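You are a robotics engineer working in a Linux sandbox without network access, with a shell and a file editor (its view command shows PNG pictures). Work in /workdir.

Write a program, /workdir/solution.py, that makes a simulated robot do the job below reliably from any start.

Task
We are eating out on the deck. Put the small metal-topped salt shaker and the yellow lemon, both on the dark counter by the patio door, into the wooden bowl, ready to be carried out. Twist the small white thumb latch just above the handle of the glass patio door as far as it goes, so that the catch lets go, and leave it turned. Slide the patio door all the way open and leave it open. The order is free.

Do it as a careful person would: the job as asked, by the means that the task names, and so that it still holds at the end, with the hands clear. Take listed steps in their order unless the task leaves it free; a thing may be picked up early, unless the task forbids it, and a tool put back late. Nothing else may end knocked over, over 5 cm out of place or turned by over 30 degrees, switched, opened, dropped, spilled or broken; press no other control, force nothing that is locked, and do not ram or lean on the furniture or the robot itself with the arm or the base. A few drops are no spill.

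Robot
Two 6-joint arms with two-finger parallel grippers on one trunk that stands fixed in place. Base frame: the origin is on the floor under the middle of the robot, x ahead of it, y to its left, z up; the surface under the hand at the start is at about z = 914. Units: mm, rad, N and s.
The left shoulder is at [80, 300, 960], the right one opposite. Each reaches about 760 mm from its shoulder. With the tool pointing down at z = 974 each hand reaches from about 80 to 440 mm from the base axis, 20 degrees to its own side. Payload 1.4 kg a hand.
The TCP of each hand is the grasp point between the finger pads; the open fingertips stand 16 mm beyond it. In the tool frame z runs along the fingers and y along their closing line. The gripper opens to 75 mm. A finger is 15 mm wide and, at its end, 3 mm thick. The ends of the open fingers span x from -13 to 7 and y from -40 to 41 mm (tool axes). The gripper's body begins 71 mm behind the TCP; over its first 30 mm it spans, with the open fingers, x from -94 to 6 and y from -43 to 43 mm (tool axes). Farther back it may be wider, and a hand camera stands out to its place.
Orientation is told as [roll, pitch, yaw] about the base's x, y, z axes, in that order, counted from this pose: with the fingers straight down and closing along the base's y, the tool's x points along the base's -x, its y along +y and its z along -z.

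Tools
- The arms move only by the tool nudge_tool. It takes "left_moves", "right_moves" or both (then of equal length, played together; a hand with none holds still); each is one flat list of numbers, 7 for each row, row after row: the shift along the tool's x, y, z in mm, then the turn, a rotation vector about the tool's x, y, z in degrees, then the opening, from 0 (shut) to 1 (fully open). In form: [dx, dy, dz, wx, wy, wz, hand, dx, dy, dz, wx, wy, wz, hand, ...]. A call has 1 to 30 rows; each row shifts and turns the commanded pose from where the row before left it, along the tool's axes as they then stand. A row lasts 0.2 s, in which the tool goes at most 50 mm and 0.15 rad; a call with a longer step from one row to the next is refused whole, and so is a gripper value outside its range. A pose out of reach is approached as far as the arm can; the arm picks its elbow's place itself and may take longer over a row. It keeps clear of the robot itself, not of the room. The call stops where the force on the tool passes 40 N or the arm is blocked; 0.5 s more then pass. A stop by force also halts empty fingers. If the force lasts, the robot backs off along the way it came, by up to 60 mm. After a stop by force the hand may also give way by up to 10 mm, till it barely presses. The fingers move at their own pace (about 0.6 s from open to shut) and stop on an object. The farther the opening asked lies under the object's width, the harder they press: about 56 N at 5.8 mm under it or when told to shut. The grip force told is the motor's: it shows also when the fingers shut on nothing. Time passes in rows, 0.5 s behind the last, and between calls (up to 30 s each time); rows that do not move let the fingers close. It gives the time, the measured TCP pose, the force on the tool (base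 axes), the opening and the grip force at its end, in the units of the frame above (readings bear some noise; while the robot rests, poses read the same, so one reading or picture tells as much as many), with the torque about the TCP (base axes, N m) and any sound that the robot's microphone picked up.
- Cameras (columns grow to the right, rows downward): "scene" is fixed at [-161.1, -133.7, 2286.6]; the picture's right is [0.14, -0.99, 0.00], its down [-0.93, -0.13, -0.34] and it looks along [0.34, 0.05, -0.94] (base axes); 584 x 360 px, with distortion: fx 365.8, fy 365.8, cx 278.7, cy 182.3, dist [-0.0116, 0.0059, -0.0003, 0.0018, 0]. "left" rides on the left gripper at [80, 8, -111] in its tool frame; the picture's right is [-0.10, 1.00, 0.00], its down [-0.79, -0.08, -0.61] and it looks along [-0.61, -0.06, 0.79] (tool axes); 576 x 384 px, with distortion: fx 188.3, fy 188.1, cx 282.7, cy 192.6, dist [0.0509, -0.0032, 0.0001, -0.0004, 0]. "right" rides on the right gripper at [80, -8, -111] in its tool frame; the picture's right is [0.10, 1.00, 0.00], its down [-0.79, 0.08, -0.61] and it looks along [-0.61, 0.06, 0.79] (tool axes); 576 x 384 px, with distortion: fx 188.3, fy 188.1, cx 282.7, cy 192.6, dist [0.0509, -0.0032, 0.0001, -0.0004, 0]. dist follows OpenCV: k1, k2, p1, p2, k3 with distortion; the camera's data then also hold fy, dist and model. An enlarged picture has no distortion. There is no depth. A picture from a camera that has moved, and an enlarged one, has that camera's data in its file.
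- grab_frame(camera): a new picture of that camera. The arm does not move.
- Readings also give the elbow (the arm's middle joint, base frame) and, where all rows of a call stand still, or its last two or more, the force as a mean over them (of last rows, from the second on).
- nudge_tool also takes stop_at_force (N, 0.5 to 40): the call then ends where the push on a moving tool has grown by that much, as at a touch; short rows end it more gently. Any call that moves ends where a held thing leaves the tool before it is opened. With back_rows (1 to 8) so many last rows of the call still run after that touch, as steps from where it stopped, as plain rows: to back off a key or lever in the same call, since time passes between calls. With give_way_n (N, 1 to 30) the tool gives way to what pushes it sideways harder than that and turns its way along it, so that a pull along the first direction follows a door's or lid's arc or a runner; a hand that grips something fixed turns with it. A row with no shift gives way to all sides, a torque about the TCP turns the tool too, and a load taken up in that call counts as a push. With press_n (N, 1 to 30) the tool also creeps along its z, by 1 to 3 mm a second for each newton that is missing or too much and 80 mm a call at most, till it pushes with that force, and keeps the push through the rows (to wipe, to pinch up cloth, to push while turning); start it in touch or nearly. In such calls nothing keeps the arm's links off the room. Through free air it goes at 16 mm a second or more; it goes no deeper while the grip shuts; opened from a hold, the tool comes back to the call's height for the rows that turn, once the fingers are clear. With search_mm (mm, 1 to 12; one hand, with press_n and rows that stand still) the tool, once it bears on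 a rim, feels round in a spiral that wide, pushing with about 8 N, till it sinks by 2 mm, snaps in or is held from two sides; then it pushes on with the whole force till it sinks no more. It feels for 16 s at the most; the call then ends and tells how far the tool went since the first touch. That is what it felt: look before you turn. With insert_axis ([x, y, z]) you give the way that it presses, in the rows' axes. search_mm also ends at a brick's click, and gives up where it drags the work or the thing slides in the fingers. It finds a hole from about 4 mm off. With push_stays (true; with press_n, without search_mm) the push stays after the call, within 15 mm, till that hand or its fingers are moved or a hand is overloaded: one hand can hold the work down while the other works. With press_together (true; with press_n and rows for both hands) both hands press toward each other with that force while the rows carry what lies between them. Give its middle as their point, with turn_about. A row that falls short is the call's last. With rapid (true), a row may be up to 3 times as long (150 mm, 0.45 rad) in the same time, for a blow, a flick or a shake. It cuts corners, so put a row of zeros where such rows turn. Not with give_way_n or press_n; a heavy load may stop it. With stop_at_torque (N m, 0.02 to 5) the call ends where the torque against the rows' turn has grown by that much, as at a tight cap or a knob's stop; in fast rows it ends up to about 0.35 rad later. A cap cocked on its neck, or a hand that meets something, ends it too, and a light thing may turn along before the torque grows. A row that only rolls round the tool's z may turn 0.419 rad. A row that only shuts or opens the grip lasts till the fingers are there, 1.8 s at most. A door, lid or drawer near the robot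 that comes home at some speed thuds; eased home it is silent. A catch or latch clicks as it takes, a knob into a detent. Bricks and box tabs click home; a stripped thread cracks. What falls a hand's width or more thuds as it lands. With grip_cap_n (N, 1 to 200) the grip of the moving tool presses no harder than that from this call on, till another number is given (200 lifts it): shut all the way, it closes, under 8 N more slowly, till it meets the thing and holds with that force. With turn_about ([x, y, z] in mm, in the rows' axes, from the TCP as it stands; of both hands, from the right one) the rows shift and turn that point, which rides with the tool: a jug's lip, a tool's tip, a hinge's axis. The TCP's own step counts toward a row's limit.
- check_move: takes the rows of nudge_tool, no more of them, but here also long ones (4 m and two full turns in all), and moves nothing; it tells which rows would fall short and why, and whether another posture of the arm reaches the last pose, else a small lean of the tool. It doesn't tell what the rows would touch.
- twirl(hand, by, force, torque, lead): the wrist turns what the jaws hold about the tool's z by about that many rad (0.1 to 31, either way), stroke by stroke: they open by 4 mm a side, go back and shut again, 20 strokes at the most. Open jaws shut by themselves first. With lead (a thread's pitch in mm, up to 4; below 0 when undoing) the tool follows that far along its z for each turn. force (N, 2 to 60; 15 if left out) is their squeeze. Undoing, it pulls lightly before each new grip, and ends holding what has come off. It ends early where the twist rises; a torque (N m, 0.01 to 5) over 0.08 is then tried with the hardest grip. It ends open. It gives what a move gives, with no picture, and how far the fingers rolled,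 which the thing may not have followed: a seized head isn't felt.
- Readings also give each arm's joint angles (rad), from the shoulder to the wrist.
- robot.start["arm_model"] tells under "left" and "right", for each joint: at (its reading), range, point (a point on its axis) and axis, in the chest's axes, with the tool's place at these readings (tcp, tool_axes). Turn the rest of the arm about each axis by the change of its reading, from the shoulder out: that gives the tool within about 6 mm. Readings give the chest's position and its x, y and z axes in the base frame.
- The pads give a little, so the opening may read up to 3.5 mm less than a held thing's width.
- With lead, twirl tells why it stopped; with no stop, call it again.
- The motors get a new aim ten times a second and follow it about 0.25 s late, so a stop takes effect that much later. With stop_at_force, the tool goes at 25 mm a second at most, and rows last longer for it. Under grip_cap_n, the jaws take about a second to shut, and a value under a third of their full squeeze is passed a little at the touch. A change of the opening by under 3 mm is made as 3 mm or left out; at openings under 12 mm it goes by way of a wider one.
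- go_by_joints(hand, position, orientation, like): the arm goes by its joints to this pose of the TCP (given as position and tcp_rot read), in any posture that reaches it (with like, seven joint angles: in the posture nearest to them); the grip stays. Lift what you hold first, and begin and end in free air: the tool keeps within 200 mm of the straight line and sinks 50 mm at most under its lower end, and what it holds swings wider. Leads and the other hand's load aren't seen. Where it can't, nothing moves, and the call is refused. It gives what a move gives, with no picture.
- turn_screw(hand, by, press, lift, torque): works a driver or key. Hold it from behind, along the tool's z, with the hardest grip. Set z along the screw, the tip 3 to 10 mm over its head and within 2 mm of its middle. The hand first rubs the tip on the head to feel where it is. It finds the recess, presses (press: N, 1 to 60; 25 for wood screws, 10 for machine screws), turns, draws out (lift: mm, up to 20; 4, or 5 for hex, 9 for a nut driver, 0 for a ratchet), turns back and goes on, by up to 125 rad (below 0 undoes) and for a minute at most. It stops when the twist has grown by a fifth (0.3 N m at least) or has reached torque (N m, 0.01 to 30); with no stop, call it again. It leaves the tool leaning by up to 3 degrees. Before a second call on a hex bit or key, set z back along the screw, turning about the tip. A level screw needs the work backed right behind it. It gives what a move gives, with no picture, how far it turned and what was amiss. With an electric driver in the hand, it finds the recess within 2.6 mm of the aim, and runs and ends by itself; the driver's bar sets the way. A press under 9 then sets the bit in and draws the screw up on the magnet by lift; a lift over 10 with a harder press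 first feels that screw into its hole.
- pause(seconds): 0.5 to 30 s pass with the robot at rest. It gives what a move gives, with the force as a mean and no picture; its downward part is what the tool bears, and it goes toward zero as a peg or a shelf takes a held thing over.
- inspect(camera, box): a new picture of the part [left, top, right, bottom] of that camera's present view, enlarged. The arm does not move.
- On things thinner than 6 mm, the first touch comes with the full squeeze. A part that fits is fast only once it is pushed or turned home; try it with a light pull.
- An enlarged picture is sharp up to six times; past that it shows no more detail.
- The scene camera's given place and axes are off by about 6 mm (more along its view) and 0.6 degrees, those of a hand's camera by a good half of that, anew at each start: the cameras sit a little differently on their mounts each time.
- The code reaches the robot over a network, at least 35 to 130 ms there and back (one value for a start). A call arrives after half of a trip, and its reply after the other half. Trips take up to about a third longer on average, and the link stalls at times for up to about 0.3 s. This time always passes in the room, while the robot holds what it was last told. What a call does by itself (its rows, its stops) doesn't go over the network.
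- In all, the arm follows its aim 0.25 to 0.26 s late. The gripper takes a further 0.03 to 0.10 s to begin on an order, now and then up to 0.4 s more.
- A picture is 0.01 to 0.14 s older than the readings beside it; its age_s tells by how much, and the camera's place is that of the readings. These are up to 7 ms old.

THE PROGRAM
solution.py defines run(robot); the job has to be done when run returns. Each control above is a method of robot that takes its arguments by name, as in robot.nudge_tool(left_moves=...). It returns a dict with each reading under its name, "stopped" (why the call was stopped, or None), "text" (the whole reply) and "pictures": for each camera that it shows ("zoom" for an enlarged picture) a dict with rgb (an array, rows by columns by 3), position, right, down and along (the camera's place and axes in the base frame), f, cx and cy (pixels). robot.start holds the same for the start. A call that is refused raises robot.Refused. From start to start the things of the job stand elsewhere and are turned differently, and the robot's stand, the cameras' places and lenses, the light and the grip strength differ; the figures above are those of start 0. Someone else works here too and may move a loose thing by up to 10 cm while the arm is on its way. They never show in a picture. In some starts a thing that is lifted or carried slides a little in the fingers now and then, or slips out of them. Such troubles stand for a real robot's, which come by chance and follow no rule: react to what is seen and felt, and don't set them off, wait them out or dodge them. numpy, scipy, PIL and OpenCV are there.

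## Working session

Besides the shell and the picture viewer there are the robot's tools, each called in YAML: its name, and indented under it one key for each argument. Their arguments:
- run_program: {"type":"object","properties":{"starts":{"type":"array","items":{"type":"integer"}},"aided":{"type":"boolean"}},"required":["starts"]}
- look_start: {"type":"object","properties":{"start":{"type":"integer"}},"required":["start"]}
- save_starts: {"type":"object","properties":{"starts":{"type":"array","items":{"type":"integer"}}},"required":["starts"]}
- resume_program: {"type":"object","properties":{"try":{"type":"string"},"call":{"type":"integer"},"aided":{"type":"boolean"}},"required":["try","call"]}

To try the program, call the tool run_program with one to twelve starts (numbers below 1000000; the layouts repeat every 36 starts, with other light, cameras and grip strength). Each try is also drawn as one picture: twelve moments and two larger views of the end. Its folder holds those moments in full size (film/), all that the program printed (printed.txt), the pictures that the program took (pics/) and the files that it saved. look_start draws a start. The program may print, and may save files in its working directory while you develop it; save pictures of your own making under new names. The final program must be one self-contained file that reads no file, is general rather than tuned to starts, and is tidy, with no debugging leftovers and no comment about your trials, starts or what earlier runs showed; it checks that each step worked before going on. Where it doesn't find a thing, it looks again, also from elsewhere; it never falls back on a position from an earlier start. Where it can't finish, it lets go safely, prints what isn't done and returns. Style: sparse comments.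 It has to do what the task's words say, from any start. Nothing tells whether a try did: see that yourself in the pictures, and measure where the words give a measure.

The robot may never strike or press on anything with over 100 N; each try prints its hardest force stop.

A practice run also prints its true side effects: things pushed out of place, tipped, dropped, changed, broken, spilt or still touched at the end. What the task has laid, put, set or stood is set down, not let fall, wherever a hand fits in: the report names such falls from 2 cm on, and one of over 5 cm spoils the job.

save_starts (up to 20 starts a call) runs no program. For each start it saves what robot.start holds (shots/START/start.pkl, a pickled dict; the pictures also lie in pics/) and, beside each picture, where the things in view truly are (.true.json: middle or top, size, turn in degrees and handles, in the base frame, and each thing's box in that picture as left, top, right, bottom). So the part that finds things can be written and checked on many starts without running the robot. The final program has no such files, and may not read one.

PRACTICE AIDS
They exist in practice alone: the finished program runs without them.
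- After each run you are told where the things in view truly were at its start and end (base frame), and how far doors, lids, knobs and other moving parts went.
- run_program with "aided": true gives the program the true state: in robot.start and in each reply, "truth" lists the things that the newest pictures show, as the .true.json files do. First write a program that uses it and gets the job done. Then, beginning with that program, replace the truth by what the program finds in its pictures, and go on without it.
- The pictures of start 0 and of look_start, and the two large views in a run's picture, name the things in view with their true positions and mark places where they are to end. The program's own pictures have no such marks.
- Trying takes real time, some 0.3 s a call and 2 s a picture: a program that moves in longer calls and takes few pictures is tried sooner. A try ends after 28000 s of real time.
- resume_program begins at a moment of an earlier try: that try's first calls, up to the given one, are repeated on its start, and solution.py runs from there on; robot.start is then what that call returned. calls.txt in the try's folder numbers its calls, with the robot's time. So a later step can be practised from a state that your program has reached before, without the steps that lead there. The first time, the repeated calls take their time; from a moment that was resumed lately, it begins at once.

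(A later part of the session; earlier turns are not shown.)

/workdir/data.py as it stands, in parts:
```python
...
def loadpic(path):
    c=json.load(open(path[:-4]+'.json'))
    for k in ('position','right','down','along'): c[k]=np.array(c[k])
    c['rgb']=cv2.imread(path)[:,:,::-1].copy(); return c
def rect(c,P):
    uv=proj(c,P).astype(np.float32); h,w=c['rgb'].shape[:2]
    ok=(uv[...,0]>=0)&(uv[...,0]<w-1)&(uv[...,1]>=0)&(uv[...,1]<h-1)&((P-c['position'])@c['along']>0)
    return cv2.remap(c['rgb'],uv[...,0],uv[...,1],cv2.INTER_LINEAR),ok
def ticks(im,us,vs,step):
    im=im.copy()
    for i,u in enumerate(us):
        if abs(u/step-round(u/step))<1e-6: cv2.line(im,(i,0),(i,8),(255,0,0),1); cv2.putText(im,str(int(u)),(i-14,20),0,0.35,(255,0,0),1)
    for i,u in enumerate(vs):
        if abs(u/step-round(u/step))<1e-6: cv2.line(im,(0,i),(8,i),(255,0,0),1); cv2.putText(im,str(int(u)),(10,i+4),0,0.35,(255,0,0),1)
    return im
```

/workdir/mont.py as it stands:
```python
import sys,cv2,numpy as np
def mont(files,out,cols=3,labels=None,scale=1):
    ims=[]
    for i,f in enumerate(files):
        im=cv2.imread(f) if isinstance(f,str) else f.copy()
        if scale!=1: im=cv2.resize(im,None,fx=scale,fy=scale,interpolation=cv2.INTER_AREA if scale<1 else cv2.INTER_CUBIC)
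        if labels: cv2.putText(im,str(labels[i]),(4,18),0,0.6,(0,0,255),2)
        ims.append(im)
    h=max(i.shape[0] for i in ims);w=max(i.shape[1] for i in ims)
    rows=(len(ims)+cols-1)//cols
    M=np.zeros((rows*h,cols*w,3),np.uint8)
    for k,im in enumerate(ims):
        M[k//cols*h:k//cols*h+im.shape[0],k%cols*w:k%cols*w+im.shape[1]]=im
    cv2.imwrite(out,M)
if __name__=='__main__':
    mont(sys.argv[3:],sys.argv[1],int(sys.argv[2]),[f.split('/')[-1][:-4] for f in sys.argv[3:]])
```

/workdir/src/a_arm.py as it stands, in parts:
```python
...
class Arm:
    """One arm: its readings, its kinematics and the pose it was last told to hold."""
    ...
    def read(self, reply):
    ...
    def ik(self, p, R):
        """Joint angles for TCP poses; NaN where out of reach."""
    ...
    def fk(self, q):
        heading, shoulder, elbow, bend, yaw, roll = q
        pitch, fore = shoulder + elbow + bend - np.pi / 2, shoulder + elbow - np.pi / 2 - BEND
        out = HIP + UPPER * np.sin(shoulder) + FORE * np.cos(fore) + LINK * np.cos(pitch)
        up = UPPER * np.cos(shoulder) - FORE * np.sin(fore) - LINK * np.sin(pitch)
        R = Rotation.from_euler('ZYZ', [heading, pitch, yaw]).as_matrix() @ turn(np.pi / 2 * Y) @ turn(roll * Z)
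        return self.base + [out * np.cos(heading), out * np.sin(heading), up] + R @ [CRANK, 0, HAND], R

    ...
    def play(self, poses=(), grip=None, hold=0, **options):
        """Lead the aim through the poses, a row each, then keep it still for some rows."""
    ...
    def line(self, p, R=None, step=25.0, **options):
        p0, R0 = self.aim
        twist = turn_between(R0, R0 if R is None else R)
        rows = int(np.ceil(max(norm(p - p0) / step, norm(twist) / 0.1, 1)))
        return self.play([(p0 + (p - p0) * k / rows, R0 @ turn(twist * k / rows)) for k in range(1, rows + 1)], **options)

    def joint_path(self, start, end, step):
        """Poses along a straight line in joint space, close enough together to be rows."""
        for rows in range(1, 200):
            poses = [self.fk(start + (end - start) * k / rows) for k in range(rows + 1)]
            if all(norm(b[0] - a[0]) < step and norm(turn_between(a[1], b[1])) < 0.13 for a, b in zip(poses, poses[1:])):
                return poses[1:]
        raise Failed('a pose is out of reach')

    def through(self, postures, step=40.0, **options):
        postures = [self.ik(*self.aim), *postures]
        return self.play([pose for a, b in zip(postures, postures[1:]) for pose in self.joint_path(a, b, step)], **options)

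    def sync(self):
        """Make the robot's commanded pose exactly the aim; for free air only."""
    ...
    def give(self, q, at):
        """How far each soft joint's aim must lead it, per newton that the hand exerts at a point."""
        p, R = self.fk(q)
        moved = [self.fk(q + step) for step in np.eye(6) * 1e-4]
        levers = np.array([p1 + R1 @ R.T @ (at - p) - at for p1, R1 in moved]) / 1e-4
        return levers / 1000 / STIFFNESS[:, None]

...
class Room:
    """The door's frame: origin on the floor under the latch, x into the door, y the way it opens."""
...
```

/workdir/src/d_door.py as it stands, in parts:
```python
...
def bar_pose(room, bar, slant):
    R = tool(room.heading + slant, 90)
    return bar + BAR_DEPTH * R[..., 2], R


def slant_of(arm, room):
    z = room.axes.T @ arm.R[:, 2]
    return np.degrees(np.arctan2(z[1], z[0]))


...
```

```bash
cd /workdir; cat src/d_door.py; echo ------; cat src/x12.py; echo -----; cat src/x7.py
```

```text
LATCH_PIVOT, LATCH_HOLD = np.array([0, 0, 1140.0]), np.array([0, 0, 1122.0])
BAR = np.array([-49.0, 35.0, 980.0])
TRAVEL = 740.0
STEADY_LEAD = np.array([0.15, 0.15, 0.15, 0.17, 0.17, 0.17])
BAR_DEPTH = 18.0


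def heading_of(arm, point):
    return np.degrees(np.arctan2(point[1] - arm.base[1], point[0] - arm.base[0]))


def swing_to(arm, p, R, **options):
    """Go to a pose by way of the drawn-in posture."""
    q = arm.ik(p, R)
    return arm.through([arm.folded(np.degrees(arm.q[0])), arm.folded(np.degrees(q[0])), q], **options)


def turn_latch(arm, room):
    R = tool(room.heading, 90)
    swing_to(arm, room.at(LATCH_HOLD - 110 * X), R, grip=29)
    arm.sync()
    arm.line(room.at(LATCH_HOLD - 40 * X))
    arm.play(hold=12, press_n=4)
    log('touch', room.local(arm.p), arm.force, arm.stopped)
    arm.line(arm.p - 2 * room.into)
    arm.play(grip=0, hold=4)
    width = arm.opening
    p0, R0 = arm.aim
    pivot = p0 + (LATCH_PIVOT - LATCH_HOLD)
    start = arm.R

    def rolled(angle):
        Q = turn(-np.radians(angle) * room.into)
        return pivot + Q @ (p0 - pivot), Q @ R0

    arm.play([rolled(a) for a in range(4, 61, 4)])
    log('latch', width, np.degrees(turn_between(start, arm.R)), arm.torque, 'click' in arm.text, arm.stopped)
    arm.play([rolled(56), rolled(53)])
    arm.play(grip=29, hold=3)
    arm.line(arm.aim[0] - 90 * room.into)
    arm.through([arm.folded(np.degrees(arm.q[0]))])


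def bar_pose(room, bar, slant):
    R = tool(room.heading + slant, 90)
    return bar + BAR_DEPTH * R[..., 2], R


def slant_of(arm, room):
    z = room.axes.T @ arm.R[:, 2]
    return np.degrees(np.arctan2(z[1], z[0]))


def best_slant(arm, room, bar, side):
    """The hand's slant to the door that lines it up best with the slide, so that the soft wrist bears little."""
    slants = side * np.arange(30.0, 69.0)
    worth = abs(slants)
    for ahead in (0, 100):
        q = arm.ik(*bar_pose(room, bar + ahead * room.along, slants))
        worth = worth - 60 * np.maximum(1.15 - np.nan_to_num(q[:, 2]), 0) - 1000 * np.maximum(abs(q[:, 4]) - 1.42, 0)
    return slants[np.argmax(worth)]


def tug(arm, room, q, bar, side, pull):
    """Low and high joint leads whose mean pulls so hard along the track, with the least peak of force.

    The joints cannot keep up more than STEADY_LEAD, so a stiff door is moved in short tugs."""
    give, choices = arm.give(q, bar), []
    for across in np.arange(0, 1.0, 0.05):
        mean = pull * give @ (room.along + side * across * room.into)
        low = min(1.0, np.min(STEADY_LEAD / np.maximum(abs(mean), 1e-6)))
        high = q + (2 - low) * mean
        beyond = np.maximum(np.maximum(LOW - high, high - HIGH) + 0.01, 0).sum()
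        choices.append((np.hypot(1, across + 0.2) * (1.6 - 0.6 * low) + 5 * beyond, across, low, mean))
    _, across, low, mean = min(choices, key=lambda choice: choice[0])
    tug.info = f'k{across:.2f} low{low:.2f}'
    return [np.clip(q + share * mean, LOW + 0.01, HIGH - 0.01) for share in (low, 2 - low)]


def take_bar(arm, room, bar, slant):
    """With the open fingers round the bar, turn the hand to a slant and grip; gives the bar's place."""
    start = slant_of(arm, room)
    arm.line(*bar_pose(room, bar, start))
    arm.play([bar_pose(room, bar, s) for s in np.linspace(start, slant, int(abs(slant - start) / 6) + 2)[1:]])
    arm.sync()
    arm.play(grip=0, hold=4)
    log('bar', slant, arm.opening, room.local(arm.p), room.local(arm.aim[0]), slant_of(arm, room).round())
    if not 10 < arm.opening < 24:
        raise Failed('the handle is not in the grip')
    across = arm.R[:, 1] * [1, 1, 0]
    return bar + across * ((arm.p - bar) @ across)


def slide(arm, room, bar, side, until, end, pull):
    """Lead the gripped handle along its track, pulling (side -1) or pushing (side 1), while this grip serves."""
    grip, height = arm.R.T @ (bar - arm.p), arm.p[2]
    places = [room.local(bar)[1]]
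    stuck = False
    while places[-1] < until and not stuck:
        slant = slant_of(arm, room)
        if len(places) > 3 and (abs(slant - best_slant(arm, room, bar, side)) > 12 or arm.q[4] < -1.48):
            break
        q = arm.ik(np.r_[arm.p[:2], height], tool(room.heading + slant, 90))
        low, high = tug(arm, room, q, bar, side, pull)
        poses = arm.joint_path(arm.ik(*arm.aim), low, 25)
        tugs = [] if np.allclose(low, high) else [arm.fk(high), arm.fk(low)] * 3
        ok = arm.play(poses + tugs, rapid=bool(tugs))
        bar = arm.p + arm.R @ grip
        places.append(room.local(bar)[1])
        moved = places[-1] - places[-2]
        log(f'{places[-1]:.0f} s{slant:.0f} F{pull:.1f} {tug.info} d{moved:.1f}', (room.axes.T @ arm.force).round(), arm.opening, (arm.stopped or '')[11:50])
        if arm.opening < 8:
            raise Failed('the handle slipped from the grip')
        near_end = places[-1] > end - 35
        pull = min(pull + (np.clip(0.25 * ((8 if near_end else 14) - moved), -3, 2) if ok else -3), 37)
        wait = 5 if near_end else 16
        stuck = len(places) > wait + 1 and max(places[-wait:]) < max(places[:-wait]) + 3
    for _ in range(2):
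        arm.through([arm.q], step=25)
    bar = arm.p + arm.R @ grip - 2 * room.along
    arm.play(grip=42, hold=3)
    return bar, pull - 3, stuck


def open_door(arm, room):
    bar = room.at(BAR)
    p, R = bar_pose(room, bar, best_slant(arm, room, bar, -1))
    swing_to(arm, p - 90 * R[:, 2] - 40 * room.into, R, grip=42)
    arm.sync()
    arm.line(p - 60 * R[:, 2])
    arm.line(p, step=10)
    middle, end = room.local(arm.base)[1] + 10, BAR[1] + TRAVEL
    side, pull = -1, 19.0
    for _ in range(10):
        if side < 0 and room.local(bar)[1] > middle - 25:
            side = 1
            bar = take_bar(arm, room, bar, 0)
            arm.play(grip=42, hold=3)
        bar = take_bar(arm, room, bar, best_slant(arm, room, bar, side))
        bar, pull, stuck = slide(arm, room, bar, side, middle if side < 0 else end + 60, end, pull)
        if stuck:
            break
    log('end', room.local(bar))
    arm.line(arm.aim[0] - 60 * arm.aim[1][:, 2])
    arm.line(arm.aim[0] - 60 * room.into)
------


np.set_printoptions(suppress=True, precision=1, linewidth=200)
def log(*a): pass
def run(robot):
    room = Room(670, -94, 0); arm = Arm(robot, 'left'); arm.grip = 42
    arm.sync(); arm.play(grip=0, hold=4); R0 = arm.R
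    for name, L, H, pat, n in [('a', .14, .26, 'HL', 8), ('b', .11, .29, 'HL', 8), ('c', .08, .32, 'HL', 8), ('d', .13, .31, 'HL', 8), ('e', .14, .30, 'HLL', 6), ('f', .14, .36, 'HLL', 6), ('g', .10, .26, 'HHLL', 5), ('h', .06, .30, 'HHLL', 5)]:
        for _ in range(2):
            q = arm.q.copy(); lead = arm.give(q, arm.p - 18 * arm.R[:, 2]) @ (room.along - 0.45 * room.into); per = 1 / lead[0]; lead = lead * per
            arm.play(arm.joint_path(arm.ik(*arm.aim), q + 0.15 * lead, 30))
        q = arm.q.copy(); p = arm.p.copy()
        seq = [L] + [H if c == 'H' else L for c in pat * n] + [0.14]
        ok = arm.play([arm.fk(q + a * lead) for a in seq], rapid=True)
        print(name, L, H, pat, 'N/rad %.0f' % per, 'moved %.1f' % (arm.p - p)[1], arm.force, (arm.stopped or '')[8:60], arm.opening, round(slant_of(arm, room)))
        if not ok:
            arm.play(grip=30, hold=2); arm.line(arm.p, R0); arm.sync(); arm.play(grip=0, hold=3)
-----


np.set_printoptions(suppress=True, precision=1, linewidth=200)
LOG=[]
def log(*a): LOG.append(' '.join(str(x) for x in a))
def true_room(robot):
    T = {t['name']: t for t in robot.start['truth']}
    D = T['patio door']; ay = np.array(D['axis']); h = np.degrees(np.arctan2(-ay[0], ay[1]))
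    o = np.array(D['handles'][0]) - turn(np.radians(h) * Z) @ [-49, 35, 990]
    return Room(o[0], o[1], h), T
def run(robot):
    try: job(robot)
    finally: open('log.txt','w').write('\n'.join(LOG)); print(len(LOG), 'lines', sum('blocked' in l for l in LOG), 'blocked', LOG[-1])
def job(robot):
    room, T = true_room(robot)
    left, right = Arm(robot, 'left'), Arm(robot, 'right')
    for arm in (right, left):
        az = np.degrees(arm.q[0])
        arm.line(arm.p + [0, 0, 1080 - arm.p[2]], tool(az, 35, np.degrees(arm.q[5])))
    arm = right if right.reaches(room.at(LATCH_HOLD), tool(room.heading, 90)) else left
    turn_latch(arm, room)
    open_door(left, room)
```

resume_program:
  try: "033_start4"
  call: 295

```text
start 4: the program crashed; ended at 608 s after 43 calls; force stops 4, the hardest at 40 N; side effects: patio door was not taken as far as it goes; picture: runs/035_start4/film.png
truly, at the start (base frame, mm): salt shaker middle [383.0, -540.0, 958.0], turned -157.0 degrees; wooden bowl middle [166.0, -670.0, 970.0], turned 48.0 degrees; lemon middle [413.0, -734.0, 942.0], turned -18.0 degrees; patio door latch middle [671.0, -102.0, 1132.0], turned to -0.0 degrees (shut 0.0, open 50.0); patio door middle [698.0, 297.0, 993.0], slid to 0.0 (shut 0.0, open 740.0)
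truly, at the end (base frame, mm): salt shaker middle [383.0, -540.0, 958.0], turned -157.0 degrees; wooden bowl middle [166.0, -670.0, 970.0], turned 48.0 degrees; lemon middle [413.0, -734.0, 942.0], turned -18.0 degrees; patio door latch middle [671.0, 239.0, 1141.0], turned to 49.9 degrees (shut 0.0, open 50.0); patio door middle [698.0, 642.0, 993.0], slid to 344.3 (shut 0.0, open 740.0)
truly, parts that move: patio door latch turns from 0 (shut) to 50 (open) degrees: -0 at the start, -0 to 50 on the way, 49.9 at the end; patio door slides from 0 (shut) to 740 (open) mm: 0 at the start, 0 to 344.3 on the way, 344.3 at the end
a 0.14 0.26 HL N/rad 148 moved -2.7 [-2.  -2.4 -0.2] in row 4 (left hand): the arm was blocked (hand on s 14.8 -58
b 0.11 0.29 HL N/rad 148 moved 0.0 [-5.4 -4.3  0.2] in row 4 (left hand): the force on the tool passed i 15.8 -60
c 0.08 0.32 HL N/rad 147 moved 0.1 [-7.2 -3.6  1.1] in row 3 (left hand): the force on the tool passed i 15.8 -58
d 0.13 0.31 HL N/rad 147 moved 2.0 [-6.8 -2.6  0.9] in row 3 (left hand): the force on the tool passed i 15.8 -59
e 0.14 0.3 HLL N/rad 146 moved 0.8 [-3.9 -3.  -0.3] in row 4 (left hand): the force on the tool passed i 15.8 -58
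f 0.14 0.36 HLL N/rad 138 moved 95.1 [ 4.3  3.5 -1. ]  0.0 -22
Traceback (most recent call last):
  File "solution.py", line 330, in run
    ok = arm.play([arm.fk(q + a * lead) for a in seq], rapid=True)
  File "solution.py", line 107, in play
    self.read(self.robot.nudge_tool(**{f'{self.side}_moves': [float(v) for v in rows]}, **options))
              ~~~~~~~~~~~~~~~~~~~~~^^^^^^^^^^^^^^^^^^^^^^^^^^^^^^^^^^^^^^^^^^^^^^^^^^^^^^^^^^^^^^^
Refused: row 2 steps farther than a row can; nothing moved
```

```bash
cd /workdir; cat > src/x13.py <<'EOF'


np.set_printoptions(suppress=True, precision=1, linewidth=200)
def log(*a): pass
def run(robot):
    room = Room(670, -94, 0); arm = Arm(robot, 'left'); arm.grip = 42
    arm.sync(); arm.play(grip=0, hold=4); R0 = arm.R
    def show(name, p): print(name, 'moved %.1f' % (arm.p - p)[1], arm.force, arm.opening, round(slant_of(arm, room)), arm.text[:400].replace('\n', ' '))
    for name, pre, n, kw in [('a', .15, 30, {}), ('b', .15, 30, dict(push_stays=True))]:
        q = arm.q.copy(); p = arm.p.copy()
        lead = arm.give(q, arm.p - 18 * arm.R[:, 2]) @ (room.along - 0.3 * room.into); lead = lead / lead[0]
        poses = arm.joint_path(arm.ik(*arm.aim), q + pre * lead, 15)
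        ax = arm.aim[1].T @ room.along
        arm.play(poses, hold=30 - len(poses), press_n=n, insert_axis=[float(v) for v in ax], **kw)
        show(name, p)
        arm.read(robot.pause(seconds=1)); show('pause', p)
        if kw:
            for i in range(3):
                ax = arm.R.T @ room.along
                arm.play(hold=30, press_n=n, insert_axis=[float(v) for v in ax], **kw); show('again', p)
        else:
            arm.play(grip=30, hold=2); arm.line(arm.p, R0); arm.sync(); arm.play(grip=0, hold=3)
EOF
cat src/a_arm.py src/d_door.py src/x13.py > solution.py
```

```text
(no output)
```

resume_program:
  try: "033_start4"
  call: 295

```text
start 4: the program ran to its end; ended at 581 s after 13 calls; force stops 0; side effects: patio door is still touched; patio door was not taken as far as it goes; picture: runs/036_start4/film.png
truly, at the start (base frame, mm): salt shaker middle [383.0, -540.0, 958.0], turned -157.0 degrees; wooden bowl middle [166.0, -670.0, 970.0], turned 48.0 degrees; lemon middle [413.0, -734.0, 942.0], turned -18.0 degrees; patio door latch middle [671.0, -102.0, 1132.0], turned to -0.0 degrees (shut 0.0, open 50.0); patio door middle [698.0, 297.0, 993.0], slid to 0.0 (shut 0.0, open 740.0)
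truly, at the end (base frame, mm): salt shaker middle [383.0, -540.0, 958.0], turned -157.0 degrees; wooden bowl middle [166.0, -670.0, 970.0], turned 48.0 degrees; lemon middle [413.0, -734.0, 942.0], turned -18.0 degrees; patio door latch middle [671.0, 205.0, 1141.0], turned to 49.9 degrees (shut 0.0, open 50.0); patio door middle [698.0, 608.0, 993.0], slid to 310.4 (shut 0.0, open 740.0)
truly, parts that move: patio door latch turns from 0 (shut) to 50 (open) degrees: -0 at the start, -0 to 49.9 on the way, 49.9 at the end; patio door slides from 0 (shut) to 740 (open) mm: 0 at the start, 0 to 310.4 on the way, 310.4 at the end
 left_mean force: [-2.03, -3.05, 0.24] left_torque: [-0.02, -0.17, 0.42] left_opening: 14.8 left_finger_force: 57.8 left_joint angles: [-0.201, 0.75, 0.0, 1.573, -0.733, 0.3, 0.042] left_elbow: [255.9, 340.1, 1152.9] right_position: [307.8, -142.2, 1139.0] right_tcp_rot: [-0.007, -0.
b moved 4.1 [-7.1 -4.8  1. ] 15.8 -64 t: 569.5 left_position: [616.9, 259.9, 978.3] left_tcp_rot: [-1.431, -1.52, 0.319] left_ft_force: [-7.1, -4.8, 1.0] left_mean force: [-0.6, -29.4, 0.8] left_torque: [0.09, -0.1, 0.63] left_opening: 15.8 left_finger_force: 57.0 left_joint angles: [-0.222, 0.771, 0.0, 1.552, -0.723, 0.236, 0.021] left_elbow: [259.0, 345.0, 1149.1] right_position: [307.6, -142.0, 1139.0] right_tcp_rot: [-0.007, -0.77
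pause moved 3.6 [ 0.  -2.4  1.1] 15.8 -64 t: 571.1 left_position: [616.9, 259.4, 978.4] left_tcp_rot: [-1.433, -1.52, 0.321] left_ft_force: [0.0, -2.4, 1.1] left_mean force: [-0.18, -2.18, -0.07] left_torque: [0.08, -0.09, 0.4] left_opening: 15.8 left_finger_force: 56.7 left_joint angles: [-0.222, 0.771, 0.0, 1.553, -0.723, 0.237, 0.021] left_elbow: [259.0, 345.0, 1149.1] right_position: [307.7, -142.1, 1139.0] right_tcp_rot: [-0.007, -0.
again moved 11.9 [ -0.2 -22.8   0.2] 16.2 -71 t: 577.7 left_position: [617.0, 267.7, 978.6] left_tcp_rot: [-1.377, -1.523, 0.145] left_ft_force: [-0.2, -22.8, 0.2] left_mean force: [-4.13, -19.49, 0.22] left_still pressing with: 30 left_torque: [0.35, -0.17, 0.51] left_opening: 16.2 left_finger_force: 56.8 left_joint angles: [-0.243, 0.84, 0.0, 1.403, -0.578, 0.096, -0.047] left_elbow: [270.1, 352.0, 1136.0] right_position: [307.6, -142.1, 11
again moved 6.6 [-3.9 -5.4  0.2] 16.6 -73 t: 579.9 left_position: [616.0, 262.4, 977.0] left_tcp_rot: [-1.401, -1.515, 0.124] left_ft_force: [-3.9, -5.4, 0.2] left_mean force: [-3.87, -27.12, 0.01] left_torque: [0.07, -0.16, 0.71] left_opening: 16.6 left_finger_force: 56.7 left_joint angles: [-0.234, 0.859, 0.0, 1.354, -0.483, 0.059, -0.103] left_elbow: [273.8, 350.9, 1133.0] right_position: [307.3, -142.0, 1139.2] right_tcp_rot: [-0.007,
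again moved 7.2 [-2.5 -7.6 -0.8] 16.6 -74 t: 581.4 left_position: [616.6, 263.0, 979.0] left_tcp_rot: [-1.321, -1.527, 0.03] left_ft_force: [-2.5, -7.6, -0.8] left_mean force: [-5.23, -7.43, 0.32] left_still pressing with: 30 left_torque: [0.17, -0.14, 0.58] left_opening: 16.6 left_finger_force: 57.2 left_joint angles: [-0.236, 0.859, 0.0, 1.319, -0.372, 0.045, -0.194] left_elbow: [273.8, 350.9, 1133.0] left hand out of reach, approached
```

```bash
cd /workdir; cut -c1-120 runs/036_start4/printed.txt; tail -15 runs/036_start4/calls.txt | cut -c1-300
```

```text
a moved 4.7 [-4.6 -3.4  0.7] 14.8 -61 t: 561.4 left_position: [621.4, 251.8, 983.4] left_tcp_rot: [-1.48, -1.511, 0.41] 
pause moved 4.4 [-2.3 -2.5  0.5] 14.8 -61 t: 563.0 left_position: [621.4, 251.5, 983.4] left_tcp_rot: [-1.478, -1.512, 0
b moved 4.1 [-7.1 -4.8  1. ] 15.8 -64 t: 569.5 left_position: [616.9, 259.9, 978.3] left_tcp_rot: [-1.431, -1.52, 0.319]
pause moved 3.6 [ 0.  -2.4  1.1] 15.8 -64 t: 571.1 left_position: [616.9, 259.4, 978.4] left_tcp_rot: [-1.433, -1.52, 0.
again moved 11.9 [ -0.2 -22.8   0.2] 16.2 -71 t: 577.7 left_position: [617.0, 267.7, 978.6] left_tcp_rot: [-1.377, -1.52
again moved 6.6 [-3.9 -5.4  0.2] 16.6 -73 t: 579.9 left_position: [616.0, 262.4, 977.0] left_tcp_rot: [-1.401, -1.515, 0
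again moved 7.2 [-2.5 -7.6 -0.8] 16.6 -74 t: 581.4 left_position: [616.6, 263.0, 979.0] left_tcp_rot: [-1.321, -1.527, 0
294 555.8 s nudge_tool
295 556.6 s go_by_joints
296 557.4 s go_by_joints
297 559.0 s nudge_tool
298 561.4 s nudge_tool
299 563.0 s pause
300 564.2 s nudge_tool
301 565.0 s nudge_tool
302 565.9 s go_by_joints
303 567.3 s nudge_tool
304 569.5 s nudge_tool
305 571.1 s pause
306 577.7 s nudge_tool
307 579.9 s nudge_tool
308 581.4 s nudge_tool
```

```bash
cd /workdir; head -32 runs/033_start4/calls.txt | cut -c1-100; head -20 runs/033_start4/log.txt | cut -c1-200
```

```text
1 2.3 s nudge_tool
2 4.5 s nudge_tool
3 8.6 s nudge_tool
4 9.4 s go_by_joints
5 10.6 s nudge_tool
6 13.7 s nudge_tool
7 14.5 s nudge_tool
8 16.1 s nudge_tool
9 19.9 s nudge_tool
10 20.9 s nudge_tool
11 22.3 s nudge_tool
12 23.8 s nudge_tool
13 26.6 s nudge_tool
14 31.2 s nudge_tool
15 32.0 s go_by_joints
16 33.2 s nudge_tool
17 35.2 s nudge_tool
18 36.1 s nudge_tool
19 36.9 s nudge_tool
20 37.7 s go_by_joints
21 39.5 s nudge_tool
22 41.1 s nudge_tool
23 42.0 s nudge_tool
24 44.0 s nudge_tool
25 44.9 s nudge_tool
26 46.9 s nudge_tool
27 48.9 s nudge_tool
28 50.3 s nudge_tool
29 53.1 s nudge_tool
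30 54.6 s nudge_tool
31 57.4 s nudge_tool
32 58.8 s nudge_tool
touch [ -14.4   -0.4 1126.1] [-5.5 -2.4 -1.5] None
latch 11.9 [ -2.4  -0.3 -51.3] [1.4 0.  0.3] True None
bar -68.0 13.7 [-41.7  20.4 985.7] [-42.3  18.3 980. ] -67.0
46 s-67 F19.0 k0.00 low1.00 d10.4 [  2. -18.   2.] 13.7 
47 s-65 F19.9 k0.00 low1.00 d1.4 [  7. -23.   1.] 13.7 
48 s-64 F21.9 k0.05 low0.99 d0.5 [  8. -23.   0.] 13.7 
48 s-64 F23.9 k0.20 low1.00 d0.6 [  6. -25.   2.] 13.7 
50 s-64 F25.9 k0.30 low0.99 d1.6 [ 12. -26.   2.] 13.7 
56 s-63 F27.9 k0.10 low0.80 d6.2 [  9. -24.   2.] 13.7 
57 s-62 F29.9 k0.05 low0.73 d0.9 [-12.   3.   1.] 13.7 row 4 (left hand): the arm was blocked 
66 s-62 F26.9 k0.35 low1.00 d9.3 [ 12. -27.   2.] 13.7 
66 s-61 F28.0 k0.05 low0.77 d-0.3 [-8. -1.  1.] 13.7 row 5 (left hand): the arm was blocked 
74 s-61 F25.0 k0.25 low0.99 d8.1 [ 12. -26.   2.] 13.7 
70 s-59 F26.5 k0.10 low0.84 d-3.8 [-8.  1. -1.] 13.7 row 4 (left hand): the arm was blocked 
78 s-60 F23.5 k0.15 low0.99 d7.8 [ 12. -26.   0.] 13.7 
79 s-59 F25.1 k0.20 low0.94 d1.3 [  7. -26.   2.] 13.7 
75 s-58 F27.1 k0.05 low0.80 d-4.2 [-0. -3. -0.] 13.7 row 4 (left hand): the arm was blocked 
83 s-59 F24.1 k0.20 low1.00 d8.3 [ 12. -26.   1.] 13.7 
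80 s-58 F25.5 k0.10 low0.87 d-3.1 [-1. -1.  0.] 13.7 row 7 (left hand): the arm was blocked 
89 s-58 F22.5 k0.10 low1.00 d8.2 [ 13. -28.   1.] 13.7 
```

```bash
cd /workdir; cat > src/x13.py <<'EOF'


np.set_printoptions(suppress=True, precision=1, linewidth=200)
def log(*a): pass
V = 16
def run(robot):
    room = Room(670, -94, 0); arm = Arm(robot, 'left'); arm.grip = 0
    arm.sync(); 
    bar = arm.p - 18 * arm.R[:, 2]; p = arm.p.copy()
    def pose(y, F, k, slant=-66):
        b = bar + y * room.along
        q = arm.ik(*bar_pose(room, b, slant))
        lead = F * arm.give(q, b) @ (room.along - k * room.into)
        pose.j1 = lead[0]
        return q + lead
    poses = arm.joint_path(arm.ik(*arm.aim), pose(0, 27, 0.45), 30)
    print(len(poses))
    y = v = 0
    info = []
    while len(poses) < 30 and y < 330:
        v = min(v + 2.5, V); y += v
        F = 29 + (2 if v < V else 0)
        poses.append(arm.fk(pose(y, F, 0.45 if y < 150 else 0.45 * (330 - y) / 180, min(-66 + max(0, y - 200) * .1, -40))))
        info.append((len(poses), y, round(pose.j1, 3)))
    print(info)
    arm.play(poses)
    print('moved %.1f' % (arm.p - p)[1], arm.force, arm.opening, round(slant_of(arm, room)), arm.stopped)
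EOF
cat src/a_arm.py src/d_door.py src/x13.py > solution.py
```

```text
(no output)
```

resume_program:
  try: "033_start4"
  call: 21

```text
start 4: the program ran to its end; ended at 42 s after 2 calls; force stops 1, the hardest at 40 N; side effects: patio door is still touched; patio door was not taken as far as it goes; picture: runs/037_start4/film.png
truly, at the start (base frame, mm): salt shaker middle [383.0, -540.0, 958.0], turned -157.0 degrees; wooden bowl middle [166.0, -670.0, 970.0], turned 48.0 degrees; lemon middle [413.0, -734.0, 942.0], turned -18.0 degrees; patio door latch middle [671.0, -102.0, 1132.0], turned to -0.0 degrees (shut 0.0, open 50.0); patio door middle [698.0, 297.0, 993.0], slid to 0.0 (shut 0.0, open 740.0)
truly, at the end (base frame, mm): salt shaker middle [383.0, -540.0, 958.0], turned -157.0 degrees; wooden bowl middle [166.0, -670.0, 970.0], turned 48.0 degrees; lemon middle [413.0, -734.0, 942.0], turned -18.0 degrees; patio door latch middle [671.0, -98.0, 1141.0], turned to 50.0 degrees (shut 0.0, open 50.0); patio door middle [698.0, 304.0, 993.0], slid to 7.1 (shut 0.0, open 740.0)
truly, parts that move: patio door latch turns from 0 (shut) to 50 (open) degrees: -0 at the start, -0 to 50 on the way, 50 at the end; patio door slides from 0 (shut) to 740 (open) mm: 0 at the start, 0 to 7.1 on the way, 7.1 at the end
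4
[(5, 2.5, np.float64(0.156)), (6, 7.5, np.float64(0.157)), (7, 15.0, np.float64(0.158)), (8, 25.0, np.float64(0.16)), (9, 37.5, np.float64(0.162)), (10, 52.5, np.float64(0.165)), (11, 68.5, np.float64(0.157)), (12, 84.5, np.float64(0.16)), (13, 100.5, np.float64(0.162)), (14, 116.5, np.float64(0.165)), (15, 132.5, np.float64(0.167)), (16, 148.5, np.float64(0.17)), (17, 164.5, np.float64(0.175)), (18, 180.5, np.float64(0.18)), (19, 196.5, np.float64(0.185)), (20, 212.5, np.float64(0.189)), (21, 228.5, np.float64(0.192)), (22, 244.5, np.float64(0.195)), (23, 260.5, np.float64(0.198)), (24, 276.5, np.float64(0.2)), (25, 292.5, np.float64(0.202)), (26, 308.5, np.float64(0.203)), (27, 324.5, np.float64(0.204)), (28, 340.5, np.float64(0.204))]
moved 9.7 [-7.6  3.1  0. ] 13.7 -64 stopped in row 7 (left hand): the force on the tool passed its limit at 40 N (the readings are from after the stop); the commanded pose is now the measured one
```

```bash
cd /workdir; cat > src/x13.py <<'EOF'


np.set_printoptions(suppress=True, precision=1, linewidth=200)
def log(*a): pass
def run(robot):
    room = Room(670, -94, 0); arm = Arm(robot, 'left'); arm.grip = 42
    arm.sync(); arm.play(grip=0, hold=4); R0 = arm.R
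    def lead():
        l = arm.give(arm.q, arm.p - 18 * arm.R[:, 2]) @ (room.along - 0.15 * room.into); return l / l[0]
    def show(name): print(name, 'y %.1f' % arm.p[1], 'err %.3f' % (arm.ik(*arm.aim) - arm.q)[0], arm.force, arm.opening, round(slant_of(arm, room)), (arm.stopped or '')[8:60])
    for mode in ('row', 'joints'):
        for _ in range(2): arm.play(arm.joint_path(arm.ik(*arm.aim), arm.q + 0.15 * lead(), 30))
        show('pre')
        for a in [.16, .17, .18, .19, .2, .21, .22, .22, .22, .22]:
            if mode == 'row': ok = arm.play([arm.fk(arm.q + a * lead())])
            else:
                arm.aim = arm.fk(arm.q + a * lead()); arm.sync(); ok = not arm.stopped
            show(f'{mode} {a}')
            if not ok: break
        arm.aim = arm.aim if ok else (arm.p, arm.R)
        arm.through([arm.q], step=25); arm.through([arm.q], step=25)
        arm.play(grip=30, hold=2); arm.line(arm.p, R0); arm.sync(); arm.play(grip=0, hold=3)
EOF
cat src/a_arm.py src/d_door.py src/x13.py > solution.py
```

```text
(no output)
```

resume_program:
  try: "033_start4"
  call: 295

```text
start 4: the program ran to its end; ended at 581 s after 24 calls; force stops 0; side effects: patio door is still touched; patio door was not taken as far as it goes; picture: runs/038_start4/film.png
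truly, at the start (base frame, mm): salt shaker middle [383.0, -540.0, 958.0], turned -157.0 degrees; wooden bowl middle [166.0, -670.0, 970.0], turned 48.0 degrees; lemon middle [413.0, -734.0, 942.0], turned -18.0 degrees; patio door latch middle [671.0, -102.0, 1132.0], turned to -0.0 degrees (shut 0.0, open 50.0); patio door middle [698.0, 297.0, 993.0], slid to 0.0 (shut 0.0, open 740.0)
truly, at the end (base frame, mm): salt shaker middle [383.0, -540.0, 958.0], turned -157.0 degrees; wooden bowl middle [166.0, -670.0, 970.0], turned 48.0 degrees; lemon middle [413.0, -734.0, 942.0], turned -18.0 degrees; patio door latch middle [671.0, 204.0, 1141.0], turned to 49.9 degrees (shut 0.0, open 50.0); patio door middle [698.0, 606.0, 993.0], slid to 309.0 (shut 0.0, open 740.0)
truly, parts that move: patio door latch turns from 0 (shut) to 50 (open) degrees: -0 at the start, -0 to 49.9 on the way, 49.9 at the end; patio door slides from 0 (shut) to 740 (open) mm: 0 at the start, 0 to 309.1 on the way, 309 at the end
pre y 258.2 err 0.148 [  6.8 -20.8   0.6] 14.8 -57 
row 0.16 y 258.6 err 0.160 [  5.2 -22.8  -0.2] 14.8 -57 
row 0.17 y 259.3 err 0.168 [  2.7 -26.   -0.8] 14.8 -57 
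row 0.18 y 251.1 err 0.001 [-5.8 -4.   1. ] 14.8 -59 in row 1 (left hand): the arm was blocked (hand on s
pre y 265.0 err 0.148 [  4.5 -21.6  -0.5] 15.8 -59 
joints 0.16 y 265.7 err 0.160 [  0.9 -23.6   0.4] 15.8 -59 
joints 0.17 y 266.2 err 0.168 [  2.1 -24.3  -0.4] 15.8 -59 
joints 0.18 y 258.2 err 0.194 [-5.  -3.4 -1.4] 15.8 -60 (left hand): the arm was blocked (hand on something
```

```bash
cd /workdir
ls runs/007_start4/pics runs/008_start4/pics | tr '\n' ' '
```

```text
runs/007_start4/pics: 000_left.json 000_left.png 000_right.json 000_right.png 000_scene.json 000_scene.png 001_zoom.json 001_zoom.png 002_zoom.json 002_zoom.png 003_zoom.json 003_zoom.png 007_zoom.json 007_zoom.png 010_zoom.json 010_zoom.png 012_zoom.json 012_zoom.png 015_right.json 015_right.png 016_zoom.json 016_zoom.png 018_right.json 018_right.png 019_zoom.json 019_zoom.png 021_right.json 021_right.png 022_zoom.json 022_zoom.png 024_right.json 024_right.png 026_zoom.json 026_zoom.png 028_right.json 028_right.png 029_zoom.json 029_zoom.png 031_right.json 031_right.png 032_zoom.json 032_zoom.png 035_right.json 035_right.png 036_zoom.json 036_zoom.png 039_right.json 039_right.png 042_right.json 042_right.png 044_right.json 044_right.png  runs/008_start4/pics: 000_left.json 000_left.png 000_right.json 000_right.png 000_scene.json 000_scene.png 006_right.json 006_right.png 007_zoom.json 007_zoom.png 009_right.json 009_right.png 019_right.json 019_right.png 020_scene.json 020_scene.png 026_right.json 026_right.png 027_zoom.json 027_zoom.png 029_zoom.json 029_zoom.png 034_left.json 034_left.png 038_left.json 038_left.png 039_zoom.json 039_zoom.png 046_left.json 046_left.png 047_scene.json 047_scene.png 
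```

```bash
cd /workdir; p=runs/007_start4/pics; python3 mont.py v/m.png 3 $p/016_zoom.png $p/019_zoom.png $p/022_zoom.png $p/026_zoom.png $p/029_zoom.png $p/032_zoom.png $p/036_zoom.png runs/008_start4/pics/038_left.png runs/008_start4/pics/039_zoom.png; python3 -c "
from PIL import Image; print(Image.open('v/m.png').size)"; cat data.py
```

```text
(1752, 1152)
import json,os,pickle,numpy as np,cv2
np.set_printoptions(suppress=True,precision=2,linewidth=170)
def starts(): return sorted(int(x) for x in os.listdir('shots') if os.path.exists(f'shots/{x}/start.pkl'))
def load(s):
    d=pickle.load(open(f'shots/{s}/start.pkl','rb')); T={}
    for c in ('left','right','scene'):
        for x in json.load(open(f'shots/{s}/pics/000_{c}.true.json'))['things']: T[x['name']]=x
    return d,T
def room(T):
    D=T['patio door']; ay=np.array(D['axis']); ay/=np.linalg.norm(ay); ax=np.array([ay[1],-ay[0],0])
    R=np.c_[ax,ay,[0,0,1]]; o=np.array(D['handles'][0])-R@[-49,35,990]
    return R,o
def proj(c,P):
    d=np.asarray(P,float)-c['position']; z=d@c['along']; x=d@c['right']/z; y=d@c['down']/z
    if 'dist' in c:
        k1,k2,p1,p2,k3=c['dist']; r2=x*x+y*y; s=1+k1*r2+k2*r2*r2
        x,y=x*s+2*p1*x*y+p2*(r2+2*x*x), y*s+p1*(r2+2*y*y)+2*p2*x*y
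    return np.stack([c['cx']+c['f']*x,c['cy']+c.get('fy',c['f'])*y],-1)
def loadpic(path):
    c=json.load(open(path[:-4]+'.json'))
    for k in ('position','right','down','along'): c[k]=np.array(c[k])
    c['rgb']=cv2.imread(path)[:,:,::-1].copy(); return c
def rect(c,P):
    uv=proj(c,P).astype(np.float32); h,w=c['rgb'].shape[:2]
    ok=(uv[...,0]>=0)&(uv[...,0]<w-1)&(uv[...,1]>=0)&(uv[...,1]<h-1)&((P-c['position'])@c['along']>0)
    return cv2.remap(c['rgb'],uv[...,0],uv[...,1],cv2.INTER_LINEAR),ok
def ticks(im,us,vs,step):
    im=im.copy()
    for i,u in enumerate(us):
        if abs(u/step-round(u/step))<1e-6: cv2.line(im,(i,0),(i,8),(255,0,0),1); cv2.putText(im,str(int(u)),(i-14,20),0,0.35,(255,0,0),1)
    for i,u in enumerate(vs):
        if abs(u/step-round(u/step))<1e-6: cv2.line(im,(0,i),(8,i),(255,0,0),1); cv2.putText(im,str(int(u)),(10,i+4),0,0.35,(255,0,0),1)
    return im
```

View /workdir/v/m.png

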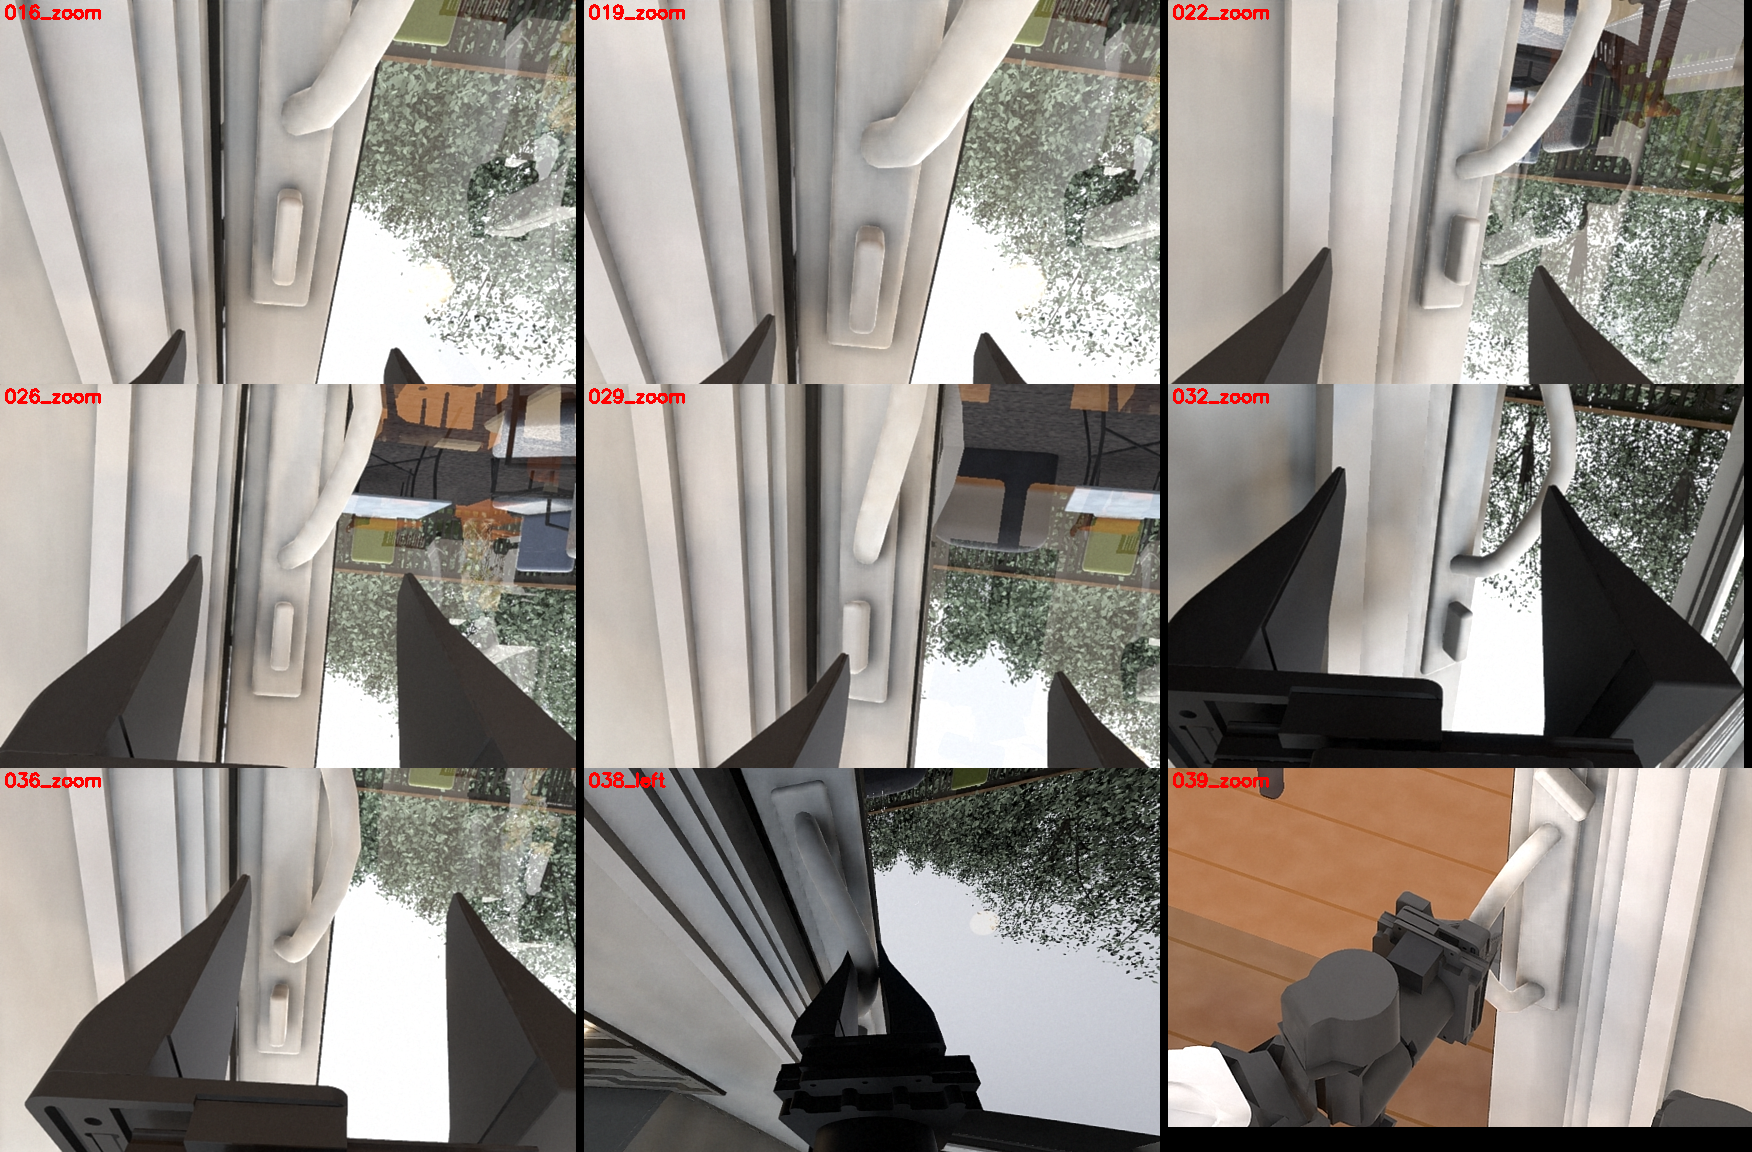

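```bash
cd /workdir; cat > t1.py <<'EOF'
from data import *
o=np.array([670,-94,0.])
ims=[]
for f in ['runs/007_start4/pics/031_right.png','runs/007_start4/pics/032_zoom.png','runs/007_start4/pics/021_right.png','runs/007_start4/pics/003_zoom.png']:
    c=loadpic(f); print(f, c['position']-o, c['along'])
    us=np.arange(-30,100,.25); zs=np.arange(1190,850,-.25)
    d=np.array([-49,35,0])/np.hypot(49,35)
    P=o+us[None,:,None]*d+zs[:,None,None]*np.array([0,0,1.])
    im,ok=rect(c,P); im[~ok]=0
    im=ticks(im,us,zs,20)
    ims.append(im[:,:,::-1])
cv2.imwrite('v/m.png',cv2.resize(np.hstack(ims),None,fx=.75,fy=.75,interpolation=cv2.INTER_AREA))
EOF
python3 t1.py
```

```text
runs/007_start4/pics/031_right.png [-200.7 -176.7  945.8] [0.76 0.58 0.3 ]
runs/007_start4/pics/032_zoom.png [-200.7 -176.6  945.9] [0.76 0.58 0.3 ]
runs/007_start4/pics/021_right.png [-231.  -141.5 1077.3] [0.84 0.46 0.29]
runs/007_start4/pics/003_zoom.png [-951.2 -298.6 2118.2] [ 0.49  0.21 -0.85]
```

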